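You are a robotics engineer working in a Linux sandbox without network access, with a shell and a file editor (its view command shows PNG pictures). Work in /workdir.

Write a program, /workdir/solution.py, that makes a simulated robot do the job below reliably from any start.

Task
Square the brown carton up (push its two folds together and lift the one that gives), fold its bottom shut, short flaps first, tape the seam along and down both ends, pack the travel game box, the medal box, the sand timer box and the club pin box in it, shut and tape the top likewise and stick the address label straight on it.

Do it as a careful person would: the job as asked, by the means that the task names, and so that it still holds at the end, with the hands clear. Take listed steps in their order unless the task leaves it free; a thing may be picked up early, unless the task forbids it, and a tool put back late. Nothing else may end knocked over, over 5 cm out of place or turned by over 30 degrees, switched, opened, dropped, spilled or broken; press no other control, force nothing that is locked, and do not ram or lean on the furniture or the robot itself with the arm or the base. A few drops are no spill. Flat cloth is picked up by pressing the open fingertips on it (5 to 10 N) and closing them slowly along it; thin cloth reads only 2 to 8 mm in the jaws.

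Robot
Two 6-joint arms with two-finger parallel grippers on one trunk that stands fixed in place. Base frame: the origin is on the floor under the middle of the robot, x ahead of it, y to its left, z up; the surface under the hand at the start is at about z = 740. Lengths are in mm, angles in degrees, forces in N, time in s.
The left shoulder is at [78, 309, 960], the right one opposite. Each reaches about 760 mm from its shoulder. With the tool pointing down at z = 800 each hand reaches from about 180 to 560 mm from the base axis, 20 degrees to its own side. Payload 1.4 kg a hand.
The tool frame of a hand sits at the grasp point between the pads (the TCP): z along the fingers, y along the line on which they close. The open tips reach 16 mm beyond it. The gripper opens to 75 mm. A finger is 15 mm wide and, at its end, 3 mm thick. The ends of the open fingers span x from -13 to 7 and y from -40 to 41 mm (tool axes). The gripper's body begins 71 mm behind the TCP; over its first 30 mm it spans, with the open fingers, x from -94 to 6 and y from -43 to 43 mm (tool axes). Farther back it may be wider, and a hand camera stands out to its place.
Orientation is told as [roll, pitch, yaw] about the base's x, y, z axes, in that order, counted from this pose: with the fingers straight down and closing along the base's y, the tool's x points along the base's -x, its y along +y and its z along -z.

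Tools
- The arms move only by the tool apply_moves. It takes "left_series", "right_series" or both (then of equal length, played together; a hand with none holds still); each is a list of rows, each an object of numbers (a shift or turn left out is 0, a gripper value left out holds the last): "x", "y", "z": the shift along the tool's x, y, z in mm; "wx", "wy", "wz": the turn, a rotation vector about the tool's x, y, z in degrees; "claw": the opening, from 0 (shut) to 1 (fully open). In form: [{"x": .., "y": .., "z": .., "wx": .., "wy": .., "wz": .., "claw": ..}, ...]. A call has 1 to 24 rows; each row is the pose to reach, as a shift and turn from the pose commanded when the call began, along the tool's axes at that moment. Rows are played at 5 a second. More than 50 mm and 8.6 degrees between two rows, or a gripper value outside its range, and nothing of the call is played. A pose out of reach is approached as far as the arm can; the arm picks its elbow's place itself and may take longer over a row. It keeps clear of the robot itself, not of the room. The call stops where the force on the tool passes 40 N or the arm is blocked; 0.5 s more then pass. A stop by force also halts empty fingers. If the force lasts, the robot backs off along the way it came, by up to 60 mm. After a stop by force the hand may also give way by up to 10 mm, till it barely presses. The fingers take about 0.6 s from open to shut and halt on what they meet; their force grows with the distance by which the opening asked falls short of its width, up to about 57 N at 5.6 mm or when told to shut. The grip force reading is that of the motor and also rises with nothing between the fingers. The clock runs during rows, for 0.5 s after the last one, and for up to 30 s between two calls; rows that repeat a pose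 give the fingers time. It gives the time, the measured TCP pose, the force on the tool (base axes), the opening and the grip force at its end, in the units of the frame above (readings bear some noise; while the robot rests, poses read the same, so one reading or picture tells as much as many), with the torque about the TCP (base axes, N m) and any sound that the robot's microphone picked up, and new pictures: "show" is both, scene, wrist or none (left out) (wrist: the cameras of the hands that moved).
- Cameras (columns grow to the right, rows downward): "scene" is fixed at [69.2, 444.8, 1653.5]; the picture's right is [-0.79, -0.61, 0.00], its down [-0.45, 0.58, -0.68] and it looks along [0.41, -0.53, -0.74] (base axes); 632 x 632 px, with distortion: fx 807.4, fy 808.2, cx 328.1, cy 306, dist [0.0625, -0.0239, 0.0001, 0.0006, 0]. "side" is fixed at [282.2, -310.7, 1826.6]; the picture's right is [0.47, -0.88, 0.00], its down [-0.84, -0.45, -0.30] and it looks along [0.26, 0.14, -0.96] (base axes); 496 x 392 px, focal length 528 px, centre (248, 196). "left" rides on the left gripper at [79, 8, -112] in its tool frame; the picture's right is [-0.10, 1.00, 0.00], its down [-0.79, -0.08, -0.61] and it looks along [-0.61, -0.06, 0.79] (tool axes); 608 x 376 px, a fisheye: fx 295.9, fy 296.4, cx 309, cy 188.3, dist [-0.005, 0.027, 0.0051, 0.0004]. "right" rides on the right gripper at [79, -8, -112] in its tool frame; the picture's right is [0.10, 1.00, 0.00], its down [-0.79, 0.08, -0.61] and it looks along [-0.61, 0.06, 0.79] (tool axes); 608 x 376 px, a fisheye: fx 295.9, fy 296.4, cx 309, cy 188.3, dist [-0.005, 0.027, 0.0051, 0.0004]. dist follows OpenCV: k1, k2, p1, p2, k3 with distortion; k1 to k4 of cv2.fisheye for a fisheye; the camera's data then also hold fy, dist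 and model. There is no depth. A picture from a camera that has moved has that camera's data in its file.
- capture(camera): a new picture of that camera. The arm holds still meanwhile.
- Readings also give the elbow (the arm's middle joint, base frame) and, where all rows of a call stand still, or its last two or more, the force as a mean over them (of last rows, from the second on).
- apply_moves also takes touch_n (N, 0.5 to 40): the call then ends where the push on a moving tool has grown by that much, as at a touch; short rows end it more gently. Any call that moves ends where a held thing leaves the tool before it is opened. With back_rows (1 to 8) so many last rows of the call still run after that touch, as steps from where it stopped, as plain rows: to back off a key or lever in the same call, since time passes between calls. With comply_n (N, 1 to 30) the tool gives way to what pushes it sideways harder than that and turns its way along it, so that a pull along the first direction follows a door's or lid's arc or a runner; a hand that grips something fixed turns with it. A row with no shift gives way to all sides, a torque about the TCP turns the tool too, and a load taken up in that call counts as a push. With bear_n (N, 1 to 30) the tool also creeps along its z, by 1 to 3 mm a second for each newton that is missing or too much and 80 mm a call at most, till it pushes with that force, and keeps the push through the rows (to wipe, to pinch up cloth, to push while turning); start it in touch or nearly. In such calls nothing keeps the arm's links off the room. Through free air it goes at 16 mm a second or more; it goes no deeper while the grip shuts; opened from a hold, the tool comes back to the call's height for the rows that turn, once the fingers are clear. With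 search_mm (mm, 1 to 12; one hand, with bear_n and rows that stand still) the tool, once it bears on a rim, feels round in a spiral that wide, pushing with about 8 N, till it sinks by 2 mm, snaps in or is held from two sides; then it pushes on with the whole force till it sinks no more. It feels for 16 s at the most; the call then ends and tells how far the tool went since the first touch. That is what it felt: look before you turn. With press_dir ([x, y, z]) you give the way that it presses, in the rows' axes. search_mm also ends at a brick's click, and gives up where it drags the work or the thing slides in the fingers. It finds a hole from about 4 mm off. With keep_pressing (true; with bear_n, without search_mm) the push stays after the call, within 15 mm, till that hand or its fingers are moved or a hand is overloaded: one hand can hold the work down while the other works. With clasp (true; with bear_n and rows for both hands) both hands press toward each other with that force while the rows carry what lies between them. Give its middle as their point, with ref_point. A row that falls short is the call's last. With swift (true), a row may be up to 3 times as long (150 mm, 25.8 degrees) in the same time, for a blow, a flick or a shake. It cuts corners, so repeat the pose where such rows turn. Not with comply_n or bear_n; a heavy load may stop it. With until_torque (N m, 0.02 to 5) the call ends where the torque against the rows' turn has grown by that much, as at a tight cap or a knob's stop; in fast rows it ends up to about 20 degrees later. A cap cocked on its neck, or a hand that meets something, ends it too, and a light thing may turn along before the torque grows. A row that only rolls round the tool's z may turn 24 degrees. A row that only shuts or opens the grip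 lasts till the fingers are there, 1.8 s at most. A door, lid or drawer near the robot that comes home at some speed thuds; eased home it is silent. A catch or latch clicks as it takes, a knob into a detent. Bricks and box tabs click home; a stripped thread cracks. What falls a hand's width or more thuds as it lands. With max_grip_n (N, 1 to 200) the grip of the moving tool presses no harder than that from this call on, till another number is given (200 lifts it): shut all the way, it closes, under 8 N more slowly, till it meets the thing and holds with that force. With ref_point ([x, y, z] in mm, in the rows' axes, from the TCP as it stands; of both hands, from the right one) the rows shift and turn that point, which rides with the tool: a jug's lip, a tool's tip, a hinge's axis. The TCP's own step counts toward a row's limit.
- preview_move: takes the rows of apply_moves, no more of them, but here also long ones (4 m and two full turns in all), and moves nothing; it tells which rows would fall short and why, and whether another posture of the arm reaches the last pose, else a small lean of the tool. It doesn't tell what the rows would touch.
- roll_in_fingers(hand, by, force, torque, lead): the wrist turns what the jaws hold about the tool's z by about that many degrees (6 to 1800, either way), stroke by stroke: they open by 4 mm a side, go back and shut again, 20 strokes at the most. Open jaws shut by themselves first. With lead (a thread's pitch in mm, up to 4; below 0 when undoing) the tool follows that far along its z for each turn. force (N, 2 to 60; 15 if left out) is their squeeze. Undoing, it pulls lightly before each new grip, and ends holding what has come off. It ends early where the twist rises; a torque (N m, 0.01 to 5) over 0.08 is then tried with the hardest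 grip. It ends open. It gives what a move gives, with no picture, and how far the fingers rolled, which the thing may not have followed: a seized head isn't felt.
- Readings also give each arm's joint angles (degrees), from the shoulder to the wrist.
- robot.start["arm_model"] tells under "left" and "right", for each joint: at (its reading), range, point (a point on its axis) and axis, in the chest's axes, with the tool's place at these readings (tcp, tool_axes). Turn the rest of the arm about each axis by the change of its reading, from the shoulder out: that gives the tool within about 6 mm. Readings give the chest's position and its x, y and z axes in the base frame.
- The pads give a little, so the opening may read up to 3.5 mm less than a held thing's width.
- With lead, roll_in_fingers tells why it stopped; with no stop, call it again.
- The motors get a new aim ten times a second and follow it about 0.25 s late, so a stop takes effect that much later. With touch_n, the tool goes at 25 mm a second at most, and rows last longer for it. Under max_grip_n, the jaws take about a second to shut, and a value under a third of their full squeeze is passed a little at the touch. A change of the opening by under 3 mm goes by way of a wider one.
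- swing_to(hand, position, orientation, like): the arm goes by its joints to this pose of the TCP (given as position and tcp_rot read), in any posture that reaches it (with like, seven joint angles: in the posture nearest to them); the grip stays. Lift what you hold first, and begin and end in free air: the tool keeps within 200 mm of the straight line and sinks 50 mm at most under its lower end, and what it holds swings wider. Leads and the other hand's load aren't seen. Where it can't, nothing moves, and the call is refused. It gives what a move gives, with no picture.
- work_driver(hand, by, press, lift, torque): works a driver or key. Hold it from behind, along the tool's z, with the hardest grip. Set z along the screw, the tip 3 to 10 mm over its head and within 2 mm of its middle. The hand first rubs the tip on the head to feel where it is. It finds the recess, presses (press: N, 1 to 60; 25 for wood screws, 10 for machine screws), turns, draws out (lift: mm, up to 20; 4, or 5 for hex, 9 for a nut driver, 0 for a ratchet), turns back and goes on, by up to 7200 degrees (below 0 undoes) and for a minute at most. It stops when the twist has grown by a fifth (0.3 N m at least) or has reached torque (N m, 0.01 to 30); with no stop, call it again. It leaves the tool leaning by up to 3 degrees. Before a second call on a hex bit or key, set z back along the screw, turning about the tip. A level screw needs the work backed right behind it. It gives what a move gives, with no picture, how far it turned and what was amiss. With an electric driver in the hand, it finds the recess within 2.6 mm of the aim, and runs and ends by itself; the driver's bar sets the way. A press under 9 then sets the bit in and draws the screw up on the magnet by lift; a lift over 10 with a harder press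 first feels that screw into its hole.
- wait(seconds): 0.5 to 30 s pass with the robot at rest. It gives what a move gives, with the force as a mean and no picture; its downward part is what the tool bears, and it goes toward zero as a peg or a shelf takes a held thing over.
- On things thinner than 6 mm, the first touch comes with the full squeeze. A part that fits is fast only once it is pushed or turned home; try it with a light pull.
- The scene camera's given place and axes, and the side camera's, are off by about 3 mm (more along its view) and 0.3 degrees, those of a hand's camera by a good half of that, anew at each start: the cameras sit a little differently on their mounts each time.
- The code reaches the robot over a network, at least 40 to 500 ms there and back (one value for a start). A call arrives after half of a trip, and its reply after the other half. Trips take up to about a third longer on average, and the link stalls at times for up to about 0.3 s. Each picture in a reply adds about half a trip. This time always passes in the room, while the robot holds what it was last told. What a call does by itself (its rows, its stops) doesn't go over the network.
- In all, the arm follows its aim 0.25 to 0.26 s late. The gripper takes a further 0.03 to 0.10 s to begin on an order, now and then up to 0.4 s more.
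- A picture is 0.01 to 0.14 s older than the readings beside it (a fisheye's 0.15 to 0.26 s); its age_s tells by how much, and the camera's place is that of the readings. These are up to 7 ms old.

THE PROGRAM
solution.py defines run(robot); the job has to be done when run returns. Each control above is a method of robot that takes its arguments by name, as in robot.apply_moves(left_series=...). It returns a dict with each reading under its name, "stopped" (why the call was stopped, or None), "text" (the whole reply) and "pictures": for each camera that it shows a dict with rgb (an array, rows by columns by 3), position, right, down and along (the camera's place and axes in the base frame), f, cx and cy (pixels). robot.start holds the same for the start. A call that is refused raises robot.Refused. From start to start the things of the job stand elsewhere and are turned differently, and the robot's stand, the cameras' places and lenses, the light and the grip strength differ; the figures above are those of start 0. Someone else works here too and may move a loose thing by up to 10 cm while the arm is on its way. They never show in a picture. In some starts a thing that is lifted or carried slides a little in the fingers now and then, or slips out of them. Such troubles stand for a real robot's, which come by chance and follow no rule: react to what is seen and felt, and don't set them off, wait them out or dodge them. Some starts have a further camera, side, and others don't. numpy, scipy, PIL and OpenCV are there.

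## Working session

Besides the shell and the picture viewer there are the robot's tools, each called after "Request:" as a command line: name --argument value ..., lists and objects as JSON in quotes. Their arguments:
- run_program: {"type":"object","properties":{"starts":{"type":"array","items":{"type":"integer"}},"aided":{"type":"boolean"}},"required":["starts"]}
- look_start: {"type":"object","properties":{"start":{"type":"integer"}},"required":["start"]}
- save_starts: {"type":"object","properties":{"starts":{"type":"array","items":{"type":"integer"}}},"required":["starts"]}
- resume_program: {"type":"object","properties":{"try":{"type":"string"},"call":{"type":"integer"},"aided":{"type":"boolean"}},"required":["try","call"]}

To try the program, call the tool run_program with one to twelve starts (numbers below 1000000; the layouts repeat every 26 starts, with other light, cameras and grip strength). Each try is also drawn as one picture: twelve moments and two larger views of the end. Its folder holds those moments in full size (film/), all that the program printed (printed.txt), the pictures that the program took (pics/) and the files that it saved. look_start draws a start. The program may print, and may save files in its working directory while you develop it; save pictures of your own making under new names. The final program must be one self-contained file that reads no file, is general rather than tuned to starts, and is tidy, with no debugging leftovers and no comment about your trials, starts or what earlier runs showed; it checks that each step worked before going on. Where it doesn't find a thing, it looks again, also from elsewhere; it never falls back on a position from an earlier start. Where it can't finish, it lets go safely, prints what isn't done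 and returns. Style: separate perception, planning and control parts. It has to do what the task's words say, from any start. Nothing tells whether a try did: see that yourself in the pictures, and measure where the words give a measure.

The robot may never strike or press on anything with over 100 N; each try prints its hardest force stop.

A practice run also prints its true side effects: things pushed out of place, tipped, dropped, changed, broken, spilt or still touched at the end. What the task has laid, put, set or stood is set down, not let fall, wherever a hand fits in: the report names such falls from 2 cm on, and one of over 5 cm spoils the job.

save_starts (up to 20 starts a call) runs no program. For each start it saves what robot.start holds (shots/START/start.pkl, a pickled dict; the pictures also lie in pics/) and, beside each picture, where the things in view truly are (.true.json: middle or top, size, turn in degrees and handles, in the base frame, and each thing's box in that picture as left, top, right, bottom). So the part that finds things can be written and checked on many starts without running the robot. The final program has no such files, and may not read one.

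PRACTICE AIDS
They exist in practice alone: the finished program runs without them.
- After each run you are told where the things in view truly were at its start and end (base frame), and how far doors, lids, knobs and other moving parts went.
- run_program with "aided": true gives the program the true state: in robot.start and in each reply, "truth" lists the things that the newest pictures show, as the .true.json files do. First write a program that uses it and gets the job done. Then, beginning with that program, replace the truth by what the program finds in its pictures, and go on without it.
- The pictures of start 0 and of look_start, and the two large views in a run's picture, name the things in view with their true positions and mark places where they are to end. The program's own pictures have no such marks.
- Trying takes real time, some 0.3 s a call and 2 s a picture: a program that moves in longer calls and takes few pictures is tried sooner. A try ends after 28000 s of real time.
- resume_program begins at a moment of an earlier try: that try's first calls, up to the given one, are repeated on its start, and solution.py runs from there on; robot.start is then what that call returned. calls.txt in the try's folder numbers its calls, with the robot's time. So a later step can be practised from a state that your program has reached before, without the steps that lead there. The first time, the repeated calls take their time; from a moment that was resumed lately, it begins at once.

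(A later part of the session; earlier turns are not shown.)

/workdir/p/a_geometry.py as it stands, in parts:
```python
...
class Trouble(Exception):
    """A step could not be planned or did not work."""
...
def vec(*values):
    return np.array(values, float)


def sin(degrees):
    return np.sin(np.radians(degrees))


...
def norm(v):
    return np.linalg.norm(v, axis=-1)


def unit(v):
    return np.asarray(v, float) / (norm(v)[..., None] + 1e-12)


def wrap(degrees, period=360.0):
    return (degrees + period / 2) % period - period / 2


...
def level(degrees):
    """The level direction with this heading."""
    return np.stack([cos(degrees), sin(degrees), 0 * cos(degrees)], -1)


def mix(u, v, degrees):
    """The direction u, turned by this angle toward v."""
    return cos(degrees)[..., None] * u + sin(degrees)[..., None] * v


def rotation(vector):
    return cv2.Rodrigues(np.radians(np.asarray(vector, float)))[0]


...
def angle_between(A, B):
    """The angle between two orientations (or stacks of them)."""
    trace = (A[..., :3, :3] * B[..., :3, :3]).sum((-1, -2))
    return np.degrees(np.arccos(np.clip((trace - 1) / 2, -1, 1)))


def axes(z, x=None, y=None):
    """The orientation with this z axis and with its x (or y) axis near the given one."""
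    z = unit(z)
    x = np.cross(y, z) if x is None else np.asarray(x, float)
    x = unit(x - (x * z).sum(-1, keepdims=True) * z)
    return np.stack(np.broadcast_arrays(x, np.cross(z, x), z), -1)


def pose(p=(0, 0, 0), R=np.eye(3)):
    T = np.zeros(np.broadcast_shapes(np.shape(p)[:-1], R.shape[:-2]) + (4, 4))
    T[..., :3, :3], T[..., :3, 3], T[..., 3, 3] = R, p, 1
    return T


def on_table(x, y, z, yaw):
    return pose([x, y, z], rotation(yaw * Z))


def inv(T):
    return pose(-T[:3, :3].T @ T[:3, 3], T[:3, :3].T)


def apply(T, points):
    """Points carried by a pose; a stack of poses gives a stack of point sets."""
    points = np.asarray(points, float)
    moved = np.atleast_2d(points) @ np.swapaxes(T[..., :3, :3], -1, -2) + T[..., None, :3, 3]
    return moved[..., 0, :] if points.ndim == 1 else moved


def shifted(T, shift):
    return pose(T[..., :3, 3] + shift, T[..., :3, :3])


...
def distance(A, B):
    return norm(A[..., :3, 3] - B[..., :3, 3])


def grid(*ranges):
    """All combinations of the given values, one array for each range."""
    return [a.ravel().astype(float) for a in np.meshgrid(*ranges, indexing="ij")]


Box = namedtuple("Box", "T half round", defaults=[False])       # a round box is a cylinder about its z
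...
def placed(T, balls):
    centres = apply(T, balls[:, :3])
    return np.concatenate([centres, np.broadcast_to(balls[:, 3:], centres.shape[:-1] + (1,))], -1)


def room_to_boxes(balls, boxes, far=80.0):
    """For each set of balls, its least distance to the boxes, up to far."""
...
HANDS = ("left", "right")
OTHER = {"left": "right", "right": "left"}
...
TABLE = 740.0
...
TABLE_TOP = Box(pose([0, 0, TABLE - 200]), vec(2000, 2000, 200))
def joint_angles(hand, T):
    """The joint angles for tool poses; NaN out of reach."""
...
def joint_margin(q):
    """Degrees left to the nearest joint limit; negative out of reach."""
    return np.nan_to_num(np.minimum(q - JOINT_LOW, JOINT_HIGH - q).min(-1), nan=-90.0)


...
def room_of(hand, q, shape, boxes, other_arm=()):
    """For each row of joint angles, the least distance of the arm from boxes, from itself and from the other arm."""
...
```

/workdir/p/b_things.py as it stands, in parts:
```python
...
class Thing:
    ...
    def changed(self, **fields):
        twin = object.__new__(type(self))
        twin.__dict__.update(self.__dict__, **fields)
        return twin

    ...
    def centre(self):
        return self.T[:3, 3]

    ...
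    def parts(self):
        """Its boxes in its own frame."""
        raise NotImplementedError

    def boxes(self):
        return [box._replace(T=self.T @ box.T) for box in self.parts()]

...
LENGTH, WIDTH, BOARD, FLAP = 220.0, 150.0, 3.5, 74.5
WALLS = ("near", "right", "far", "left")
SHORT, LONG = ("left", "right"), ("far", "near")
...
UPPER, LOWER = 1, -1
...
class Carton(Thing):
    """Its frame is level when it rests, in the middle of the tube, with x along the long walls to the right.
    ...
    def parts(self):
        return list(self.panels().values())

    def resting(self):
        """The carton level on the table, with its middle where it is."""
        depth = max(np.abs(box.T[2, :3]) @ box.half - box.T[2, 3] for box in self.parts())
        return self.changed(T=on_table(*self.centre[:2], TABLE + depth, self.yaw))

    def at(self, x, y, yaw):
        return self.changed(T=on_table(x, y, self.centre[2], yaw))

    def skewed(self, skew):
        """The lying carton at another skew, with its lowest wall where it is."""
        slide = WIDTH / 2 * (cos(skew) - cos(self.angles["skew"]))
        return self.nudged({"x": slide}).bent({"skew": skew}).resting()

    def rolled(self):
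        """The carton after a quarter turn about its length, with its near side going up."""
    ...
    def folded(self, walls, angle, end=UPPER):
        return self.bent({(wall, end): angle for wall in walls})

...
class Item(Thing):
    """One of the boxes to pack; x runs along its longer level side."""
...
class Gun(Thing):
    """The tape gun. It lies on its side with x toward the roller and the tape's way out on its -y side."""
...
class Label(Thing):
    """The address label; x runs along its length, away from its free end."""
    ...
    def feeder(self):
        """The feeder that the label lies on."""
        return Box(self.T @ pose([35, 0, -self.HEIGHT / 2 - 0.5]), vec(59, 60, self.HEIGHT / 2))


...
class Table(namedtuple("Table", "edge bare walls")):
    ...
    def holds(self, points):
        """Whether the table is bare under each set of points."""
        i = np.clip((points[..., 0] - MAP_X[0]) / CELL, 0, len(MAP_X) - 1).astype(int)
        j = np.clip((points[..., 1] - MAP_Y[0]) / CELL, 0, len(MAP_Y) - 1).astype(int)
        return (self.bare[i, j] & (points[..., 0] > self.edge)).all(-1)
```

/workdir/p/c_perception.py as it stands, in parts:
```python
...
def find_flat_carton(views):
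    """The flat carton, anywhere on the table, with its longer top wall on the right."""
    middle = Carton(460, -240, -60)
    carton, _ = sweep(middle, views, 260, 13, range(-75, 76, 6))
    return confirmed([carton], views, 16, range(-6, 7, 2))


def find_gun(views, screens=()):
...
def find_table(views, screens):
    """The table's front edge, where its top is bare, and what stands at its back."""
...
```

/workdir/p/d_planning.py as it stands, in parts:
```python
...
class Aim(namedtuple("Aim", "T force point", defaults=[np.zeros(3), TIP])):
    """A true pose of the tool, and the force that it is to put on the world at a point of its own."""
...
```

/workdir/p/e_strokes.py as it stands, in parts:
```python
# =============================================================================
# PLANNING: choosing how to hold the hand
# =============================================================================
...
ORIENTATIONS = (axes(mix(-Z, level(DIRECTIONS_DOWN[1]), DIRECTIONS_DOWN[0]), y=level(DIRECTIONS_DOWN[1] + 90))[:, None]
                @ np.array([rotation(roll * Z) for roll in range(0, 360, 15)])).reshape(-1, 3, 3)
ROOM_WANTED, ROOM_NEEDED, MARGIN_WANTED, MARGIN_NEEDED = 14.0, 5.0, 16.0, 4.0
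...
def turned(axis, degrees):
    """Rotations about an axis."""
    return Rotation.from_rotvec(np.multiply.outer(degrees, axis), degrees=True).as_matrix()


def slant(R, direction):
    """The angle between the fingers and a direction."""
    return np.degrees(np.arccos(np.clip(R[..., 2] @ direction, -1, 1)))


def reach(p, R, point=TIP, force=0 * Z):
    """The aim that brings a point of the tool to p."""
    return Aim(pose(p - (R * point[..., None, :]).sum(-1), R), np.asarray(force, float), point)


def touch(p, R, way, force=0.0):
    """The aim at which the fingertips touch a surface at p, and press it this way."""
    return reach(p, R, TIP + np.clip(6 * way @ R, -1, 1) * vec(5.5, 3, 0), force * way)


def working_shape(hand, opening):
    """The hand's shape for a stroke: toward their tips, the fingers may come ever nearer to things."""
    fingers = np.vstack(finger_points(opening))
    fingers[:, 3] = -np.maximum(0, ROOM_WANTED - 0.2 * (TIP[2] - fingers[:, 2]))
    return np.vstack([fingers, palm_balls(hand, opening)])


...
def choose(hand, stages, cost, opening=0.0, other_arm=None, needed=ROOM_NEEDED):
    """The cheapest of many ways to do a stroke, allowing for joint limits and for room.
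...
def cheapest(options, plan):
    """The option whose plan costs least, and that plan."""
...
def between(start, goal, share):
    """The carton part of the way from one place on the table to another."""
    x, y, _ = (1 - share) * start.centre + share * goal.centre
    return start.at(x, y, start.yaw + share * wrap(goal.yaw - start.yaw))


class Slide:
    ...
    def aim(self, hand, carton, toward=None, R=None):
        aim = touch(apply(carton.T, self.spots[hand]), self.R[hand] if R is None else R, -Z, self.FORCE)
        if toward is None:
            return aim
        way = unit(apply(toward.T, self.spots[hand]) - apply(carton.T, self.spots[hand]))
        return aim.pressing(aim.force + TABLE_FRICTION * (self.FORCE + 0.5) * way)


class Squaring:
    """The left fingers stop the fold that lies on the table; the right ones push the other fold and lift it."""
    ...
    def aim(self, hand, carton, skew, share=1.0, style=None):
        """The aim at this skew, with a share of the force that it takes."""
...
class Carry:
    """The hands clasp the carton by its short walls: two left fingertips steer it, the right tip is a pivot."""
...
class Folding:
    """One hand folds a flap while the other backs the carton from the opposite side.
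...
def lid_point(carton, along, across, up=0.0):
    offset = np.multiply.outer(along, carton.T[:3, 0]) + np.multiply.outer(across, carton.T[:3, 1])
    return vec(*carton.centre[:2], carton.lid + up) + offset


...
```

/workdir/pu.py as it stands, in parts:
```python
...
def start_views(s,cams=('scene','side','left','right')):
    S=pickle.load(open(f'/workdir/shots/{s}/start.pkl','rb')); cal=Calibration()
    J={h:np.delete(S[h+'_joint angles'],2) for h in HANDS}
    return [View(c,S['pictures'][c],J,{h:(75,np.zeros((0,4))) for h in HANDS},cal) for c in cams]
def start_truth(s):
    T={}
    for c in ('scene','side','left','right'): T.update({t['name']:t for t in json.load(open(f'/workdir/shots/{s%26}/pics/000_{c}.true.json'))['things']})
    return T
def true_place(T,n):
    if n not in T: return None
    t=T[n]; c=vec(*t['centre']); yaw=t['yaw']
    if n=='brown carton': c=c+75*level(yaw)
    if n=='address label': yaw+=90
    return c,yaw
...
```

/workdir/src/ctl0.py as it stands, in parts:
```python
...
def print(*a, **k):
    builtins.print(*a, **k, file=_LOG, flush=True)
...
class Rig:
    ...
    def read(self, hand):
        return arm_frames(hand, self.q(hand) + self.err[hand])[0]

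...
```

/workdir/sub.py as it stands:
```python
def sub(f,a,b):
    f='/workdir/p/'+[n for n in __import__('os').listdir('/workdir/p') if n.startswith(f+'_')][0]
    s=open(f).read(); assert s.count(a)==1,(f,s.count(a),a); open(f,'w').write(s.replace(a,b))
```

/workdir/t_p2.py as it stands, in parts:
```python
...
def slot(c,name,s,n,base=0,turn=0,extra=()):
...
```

```bash
cd /workdir
python3 - <<'EOF'
s=open('p/e_strokes.py').read()
a=s.index('# =============================================================================\n# PLANNING: picking and placing')
open('p/e_strokes.py','w').write(s[:a])
EOF
cat > p/f_placing.py <<'EOF'
# =============================================================================
# PLANNING: picking and placing
# =============================================================================
TAPING_GRASP = pose([-55, -17, -3], axes(mix(-Z, X, 30), y=-Y))
Grasps = namedtuple("Grasps", "T cost width")                   # poses of the tool in a thing's frame
Goals = namedtuple("Goals", "paths cost")                       # for each goal, a thing's poses on its way down
Transfer = namedtuple("Transfer", "hand grasp width path cost")


def grasps_of(thing):
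    """From above, leaning about the line on which the fingers close; the gun by its handle, close to its weight."""
    if isinstance(thing, Gun):
        lean, flip = grid(range(20, 51, 5), (-1, 1))
        T = pose([-50, -17, -3], axes(mix(-Z, X, lean), y=np.multiply.outer(flip, Y)))
        return Grasps(T, np.abs(lean - 28) / 5, np.full(len(T), Gun.HANDLE_WIDTH))
    turn, lean, offset = grid((0, 90, 180, 270), range(-55, 56, 5), (-0.3, -0.15, 0, 0.15, 0.3))
    width, length = thing.size[np.int32(turn % 180 == 0)], thing.size[np.int32(turn % 180 != 0)]
    tips = (offset * (length - 30) + 8 * sin(lean))[:, None] * level(turn) + (thing.size[2] / 2 - 16) * Z
    T = reach(tips, axes(mix(-Z, level(turn), lean), y=level(turn + 90))).T
    cost = np.abs(lean) / 6 + np.abs(offset) * 10 + np.maximum(0, width - 53) * 2
    return Grasps(T[width < 62], cost[width < 62], width[width < 62])


def body(thing):
    """Balls that stand for a thing, in its own frame."""
    if isinstance(thing, Gun):
        return Gun.BALLS
    radius = max(thing.parts()[0].half[2], 8.0)
    x, y = grid(*[np.linspace(-h, h, int(h / 9) + 2) for h in thing.parts()[0].half[:2] - radius + 3])
    return np.column_stack([x, y, 0 * x, 0 * x + radius])


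def onto_table(places, cost):
    return Goals(np.stack([shifted(places, 45 * Z), places], 1), cost)


def transfer(thing, goals, boxes, arms, hands=HANDS, grasps=None, needed=ROOM_NEEDED):
    """How one hand best takes a thing to one of the goals. A thing with no pose may lie anywhere."""
    grasps = grasps or grasps_of(thing)
    lifts = [] if thing.T is None else [thing.T, shifted(thing.T, 45 * Z)]

    def plan(option):
        hand, width = option
        reachable = grasps.width == width
        for T in lifts:
            reachable &= joint_margin(joint_angles(hand, T @ grasps.T)) > MARGIN_NEEDED
        k, g = (index.astype(int) for index in grid(np.flatnonzero(reachable), range(len(goals.paths))))
        if not len(k):
            raise Trouble(f"the {hand} hand has no reach")
        stages = [(Aim(T @ grasps.T[k]), boxes) for T in lifts + list(np.swapaxes(goals.paths[g], 0, 1))[::-1]]
        choice = choose(hand, stages, grasps.cost[k] + goals.cost[g], width + 8, [arms[OTHER[hand]]], needed)
        return Transfer(hand, grasps.T[k[choice.index]], width, goals.paths[g[choice.index]], choice.cost)

    return cheapest(itertools.product(hands, set(grasps.width)), plan)[1]


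def free_places(thing, xs, ys, yaws, table, boxes, room):
    """Level poses at which a thing would lie on bare table, clear of some boxes."""
    x, y, yaw = grid(xs, ys, yaws)
    T = pose(np.column_stack([x, y, 0 * x + thing.centre[2]]), turned(Z, yaw))
    balls = placed(T, body(thing))
    rim = balls[..., :3] + (balls[..., 3:] + 12) * unit(balls[..., :3] - T[:, None, :3, 3])
    return T[table.holds(rim) & (room_to_boxes(balls, [box for box in boxes if box is not TABLE_TOP]) > room)]


def suited(places, hand, grasp, opening, boxes, count):
    """Of some places, those at which a hand can use a grasp with the most ease."""
    q = joint_angles(hand, places @ grasp)
    margin = np.minimum(joint_margin(q), joint_margin(joint_angles(hand, shifted(places @ grasp, 70 * Z))))
    places, q, margin = (values[margin > MARGIN_NEEDED + 4] for values in (places, q, margin))
    if not len(places):
        raise Trouble("there is no free place in reach")
    room = room_of(hand, q, working_shape(hand, opening), [box for box in boxes if box is not TABLE_TOP])
    cost = np.maximum(0, 25 - margin) + 3 * np.maximum(0, ROOM_WANTED - room)
    best = np.argsort(cost)[:count]
    return places[best], cost[best]


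def parking(item, table, boxes, keep_out, arms):
    """A transfer that takes an item out of the way."""
    places = free_places(item, range(260, 600, 25), range(-50, 420, 25), range(0, 180, 30), table, boxes + keep_out, 28)
    cost = norm(places[:, :2, 3] - [390, 130]) / 15
    return transfer(item, onto_table(places[np.argsort(cost)[:80]], np.sort(cost)[:80]), boxes, arms)


def turning_gun(gun, table, boxes, keep_out, arms):
    """A transfer that lays the gun so that the right hand can take it for taping."""
    places = free_places(gun, range(380, 620, 30), range(-720, -400, 25), range(10, 100, 8), table, boxes + keep_out, 20)
    places, cost = suited(places, "right", TAPING_GRASP, 50, boxes, 150)
    cost = cost + distance(places, gun.T) / 40 + angle_between(places, gun.T) / 10
    return transfer(gun, onto_table(places, cost), boxes, arms, ["right"])


# Where each item goes: what it lies on, and its place across the carton. All keep to the middle of its length,
# out of the short flaps' way.
SLOTS = {"travel game box": (None, 31.0), "medal box": ("travel game box", 34.0),
         "sand timer box": (None, -26.0), "club pin box": ("sand timer box", -26.0)}


def into_carton(item, carton, packed):
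    """Goals in an item's slot. The hand comes down in the middle and swings the item out toward the long wall."""
    below, across = SLOTS[item.name]
    floor = TABLE + 2 * BOARD
    if below in packed:
        floor = packed[below].centre[2] + packed[below].size[2] / 2
        across += np.clip(apply(inv(carton.T), packed[below].centre)[1] - SLOTS[below][1], -12, 12)
    along, inset, tilt = grid((0, 4, 8), (0, 3, 6), (0, 5, 10, 14))
    side, rise = np.sign(across), floor + item.size[2] / 2 + item.size[1] / 2 * sin(tilt)
    over = carton.lid + FLAP + 12 - floor
    path = []
    for up, share, ease in ((over, 0, 8), (0.7 * over, 0, 0), (0.43 * over, 0.45, 0), (0.19 * over, 0.9, 0), (0, 1, 0)):
        p = lid_point(carton, along, (across - side * inset) * share) * [1, 1, 0] + np.multiply.outer(rise + up, Z)
        path.append(pose(p, carton.T[:3, :3] @ turned(X, side * tilt * share + ease)))
    return Goals(np.stack(path, 1), along / 2 + 2.2 * inset + tilt / 2)


def packing(item, carton, packed, table, boxes, arms):
    """The transfer that packs an item, or else one that lays it where a hand can take it for that; and which it is."""
    goals, grasps = into_carton(item, carton, packed), grasps_of(item)
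    grasps = Grasps(*(field[grasps.width == item.size[1]] for field in grasps))
    about = boxes + carton.boxes()
    ideal = transfer(item.changed(T=None), goals, about, arms, grasps=grasps, needed=0)
    try:
        direct = transfer(item, goals, about, arms, grasps=grasps, needed=0)
        if direct.cost < ideal.cost + 14:
            return direct, True
    except Trouble:
        pass
    places = free_places(item, range(240, 560, 20), range(-420, 200, 20), range(0, 360, 15), table, about, 25)
    places, cost = suited(places[places[:, 1, 3] > min(item.centre[1], 0) - 120], ideal.hand, ideal.grasp, 75, about, 120)
    return transfer(item, onto_table(places, cost), about, arms), False


class Labelling:
    """The left hand takes the label by its free end and lays it on the near flap; the right one presses it on."""

    BITE, OPENING, ACROSS = 16.0, 22.0, -40.0

    def __init__(self, label, carton, boxes):
        options = grid(range(-40, 41, 10), range(15, 36, 5), (-1, 1))
        about = boxes + carton.boxes()
        stages = [(self.take(label.T, back, options), about) for back in (0, 45)]
        stages += [(self.take(shifted(label.T, 60 * Z), 30, options), about), (self.lay(carton, 8, style=options), about)]
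        choice = choose("left", stages, np.abs(options[0]) / 2 + np.abs(options[1] - 20), self.OPENING, needed=2)
        self.style = [option[choice.index] for option in options]
        R = ORIENTATIONS[slant(ORIENTATIONS, -Z) < 51]
        stages = [(self.press(carton, along, 0, up, R=R), about) for along, up in ((30, 0), (30, 40))]
        self.R = R[choose("right", stages, np.abs(slant(R, -Z) - 20) / 3, other_arm=choice.arm[3:]).index]

    def take(self, T, back=0.0, style=None, steeper=0.0):
        """The aim at which the fingers have the free end of a label at T between them, or are back from there."""
        swing, pitch, flip = style or self.style
        R = axes(mix(level(swing), -Z, pitch), y=np.multiply.outer(flip, Z))
        R = T[:3, :3] @ rotation(steeper * Y) @ R
        return reach(apply(T, [self.BITE - Label.HALF[0] - back, 0, 0]), R)

    def goal(self, carton):
        return pose(lid_point(carton, 0, self.ACROSS), carton.T[:3, :3])

    def lay(self, carton, up, back=0.0, style=None):
        return self.take(shifted(self.goal(carton), up * Z), back, style, steeper=15)

    def press(self, carton, along, across, up=0.0, force=0.0, R=None):
        return touch(apply(self.goal(carton), [along, across, up]), self.R if R is None else R, -Z, force)


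# =============================================================================
# PLANNING: where to work
# =============================================================================
def zone(carton, left, right, near, far, height=200.0):
    """A box on the table that reaches this far from the carton's middle."""
    middle = pose([(right - left) / 2, (far - near) / 2, 0])
    return Box(on_table(*carton.centre[:2], TABLE, carton.yaw) @ middle, vec((left + right) / 2, (near + far) / 2, height))


def room_between(zones, boxes):
    """How far some zones are from the things that stand on the table."""
    x, y = grid(np.linspace(-1, 1, 17), np.linspace(-1, 1, 13))
    points = np.vstack([apply(T, np.column_stack([x, y, 0 * x]) * half + 15 * Z) for T, half, _ in zones])
    return room_to_boxes(np.column_stack([points, 0 * points[:, 0]]), [box for box in boxes if box is not TABLE_TOP])


def work_zone(place):
    return zone(place, 165, 175, 128, 128)


def work_place(carton, label, table, boxes):
    """The standing carton at a place where all the work on it is in reach."""
    x, y, yaw = grid(range(390, 481, 10), range(-290, -139, 15), (-62, -57, -52))
    standing = carton.skewed(90).rolled()
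    for i in np.argsort(np.hypot(1.3 * (x - 415), y + 170) + 3 * np.abs(yaw + 57)):
        place = standing.at(x[i], y[i], yaw[i])
        if x[i] > table.edge + 88 and room_between([zone(place, 120, 120, 115, 115)], boxes) > 5:
            upright = place.folded(WALLS, 90, LOWER).resting()
            try:
                Labelling(label, upright.folded(WALLS, 90), boxes)
                for stage in (place, upright):
                    Folding(stage.folded(SHORT, 90), LONG, boxes)
                    Folding(stage, SHORT, boxes)
                return place
            except Trouble:
                continue
    raise Trouble("there is no room to work")


def squaring_zones(carton, flat, place):
    """What the carton and the fingers pass over on the way to the squaring place, there, and on to the work place."""
    shares = np.linspace(0, 1, 5)
    return ([zone(between(carton, flat, share), 188, 188, 126, 126) for share in shares[1:]] + [zone(flat, 300, 205, 126, 126)]
            + [zone(between(flat.skewed(90), place, share), 115, 115, 135, 135) for share in shares[:-1]])


def squaring_place(carton, place, table, boxes):
    """The flat carton where it can be squared up: where it lies, if that will do, or else as near as may be."""
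    dx, dy, yaw = grid(range(-120, 41, 20), range(-120, 81, 20), (carton.yaw, -90, -80, -70, -60))
    effort = np.hypot(dx, dy) + 2 * np.abs(wrap(yaw - carton.yaw))
    for i in np.argsort(effort)[:400]:
        flat = carton.at(carton.centre[0] + dx[i], carton.centre[1] + dy[i], yaw[i])
        folds = Squaring.folds(flat, 2)
        zones = squaring_zones(carton, flat, place)
        if not -104 < flat.yaw < -55 or folds[:, 0].min() < table.edge + 70 or room_between(zones[4 * (effort[i] == 0):], boxes) < 4:
            continue
        try:
            if Squaring(flat, boxes).cost + Carry(flat.skewed(90), place, 90, boxes).cost < 55:
                return flat
        except Trouble:
            continue
    raise Trouble("there is no room to square the carton")


EOF
python3 - <<'EOF'
from sub import sub
sub('b','''    HEIGHT, WEIGHT, MASS_CENTRE = 29.0, 4.2, vec(20, 0, 0)''','''    HEIGHT, HANDLE_WIDTH, WEIGHT, MASS_CENTRE = 29.0, 22.0, 4.2, vec(20, 0, 0)''')
sub('b','''vec(59, 60, self.HEIGHT / 2))
''','''vec(59, 60, self.HEIGHT / 2))

    def obstacles(self):
        return [self.feeder()]
''')
sub('e','''        self.style, arm = {}, None
        for hand in ("right", "left"):
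            skews''','''        self.style, self.cost, arm = {}, 0.0, None
        for hand in ("right", "left"):
            skews''')
sub('e','''            self.style[hand], arm = (lean[choice.index], flip[choice.index]), choice.arm
''','''            self.style[hand], arm = (lean[choice.index], flip[choice.index]), choice.arm
            self.cost += choice.cost
''')
sub('e','''        self.R, arm = {}, None
        for hand, R in options.items():
            stages = [(self.aim(hand, place, R=R), boxes + place.boxes())''','''        self.R, self.cost, arm = {}, 0.0, None
        for hand, R in options.items():
            stages = [(self.aim(hand, place, R=R), boxes + place.boxes())''')
sub('e','''self.OPENING * (hand == "left"), arm)
            self.R[hand], arm = R[choice.index], choice.arm
''','''self.OPENING * (hand == "left"), arm)
            self.R[hand], arm = R[choice.index], choice.arm
            self.cost += choice.cost
''')
EOF
cat > t_lay2.py <<'EOF'
exec(open('pu.py').read())
L={}
for s in range(26):
    V=start_views(s,('scene','side')); T=start_truth(s); g=find_gun(V)
    its={n:Item(n,on_table(*true_place(T,n)[0],true_place(T,n)[1])) for n in Item.SIZES}
    p=true_place(T,'brown carton'); c=Carton(p[0][0],p[0][1],p[1]) if p else find_flat_carton(V)
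    p=true_place(T,'address label'); l=Label(on_table(*p[0],p[1]))
    scr=[b for t in [*its.values(),c,l]+([g] if g else []) for b in t.obstacles()]
    tb=find_table(V,scr)
    print(s,'gun',g and (g.centre[:2],round(g.yaw)),'edge',tb.edge,'leaf',min([w.T[0,3]-155 for w in tb.walls]+[999]))
    L[s]=dict(c=(*c.centre[:2],c.yaw),g=g and g.T,l=l.T,its={n:i.T for n,i in its.items()},tb=(tb.edge,tb.bare,[tuple(w) for w in tb.walls]))
pickle.dump(L,open('layouts.pkl','wb'))
EOF
timeout 400 python3 t_lay2.py
```

```text
0 gun (array([ 561.1, -582.3]), 11) edge 345.0 leaf 580.0
1 gun (array([ 522.5, -596.5]), 17) edge 255.0 leaf 545.0
2 gun (array([ 435.5, -530.5]), 6) edge 195.0 leaf 665.0
3 gun (array([ 561.6, -506.5]), 0) edge 250.0 leaf 755.0
4 gun (array([ 603.1, -595.2]), 9) edge 250.0 leaf 465.0
5 gun (array([ 574. , -470.1]), 6) edge 300.0 leaf 770.0
6 gun (array([ 501.5, -561.1]), 5) edge 295.0 leaf 615.0
7 gun (array([ 525. , -465.1]), 14) edge 250.0 leaf 630.0
8 gun (array([ 530.5, -484. ]), 25) edge 250.0 leaf 735.0
9 gun (array([ 562.9, -583.9]), 11) edge 350.0 leaf 830.0
10 gun (array([ 596.5, -663.8]), 26) edge 290.0 leaf 805.0
11 gun (array([ 512.7, -538. ]), 11) edge 300.0 leaf 505.0
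12 gun (array([ 554.2, -596.4]), 32) edge 290.0 leaf 490.0
13 gun (array([ 517.9, -631.8]), 21) edge 250.0 leaf 750.0
14 gun (array([ 467.7, -537.1]), 11) edge 255.0 leaf 730.0
15 gun (array([ 625.7, -626.9]), 13) edge 255.0 leaf 600.0
16 gun (array([ 538.2, -587.9]), 6) edge 250.0 leaf 700.0
17 gun (array([ 498.5, -614. ]), 24) edge 285.0 leaf 750.0
18 gun (array([ 566.8, -619.6]), 10) edge 245.0 leaf 445.0
19 gun (array([ 414.7, -578.7]), 10) edge 205.0 leaf 565.0
20 gun (array([ 509.8, -567.5]), 11) edge 255.0 leaf 455.0
21 gun (array([ 496.4, -610.8]), 8) edge 245.0 leaf 575.0
22 gun (array([ 509.1, -530.1]), -6) edge 200.0 leaf 690.0
23 gun (array([ 497.5, -477.3]), 6) edge 280.0 leaf 770.0
24 gun (array([ 576.5, -451.8]), 34) edge 300.0 leaf 765.0
25 gun (array([ 447.8, -494.7]), -2) edge 155.0 leaf 500.0
```

```bash
cd /workdir; ls; wc -l p/*.py; cat b.sh
```

```text
b.sh
ba.py
c.py
cache44.pkl
dry.log
dry.py
ed.py
exp
fit0.py
fit1.py
kin0.py
l.sh
layouts.pkl
mk.sh
mont.py
p
pics
pu.py
runs
shots
solution.py
src
start0
sub.py
t1.py
t10.py
t11.py
t12.py
t13.py
t14.py
t15.py
t16.py
t2.py
t3.py
t4.py
t5.py
t6.py
t7.py
t8.py
t9.py
t_lay.py
t_lay2.py
t_p1.py
t_p2.py
t_p3.py
t_s.py
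t_s2.py
t_s3.py
t_w.py
util.py
v.py
view
  293 p/a_geometry.py
  187 p/b_things.py
  484 p/c_perception.py
   62 p/d_planning.py
  319 p/e_strokes.py
  230 p/f_placing.py
  177 p/m_control.py
   32 p/x_job.py
   60 p/z_dev.py
 1844 total
#!/bin/bash
# b.sh [resume-run call] ; env STOP, V
cd /workdir
{ cat p/[a-y]_*.py | sed 's/^\( *\)#D /\1/'; echo "RESUME = $( [ -n "$1" ] && echo "('$1', $2)" || echo None )"; echo "STOP = ${STOP:-None}"; echo "VERBOSE = ${V:-1}"; cat p/z_dev.py; } > solution.py
python3 -c "import ast;ast.parse(open('/workdir/solution.py').read())" && echo built
```

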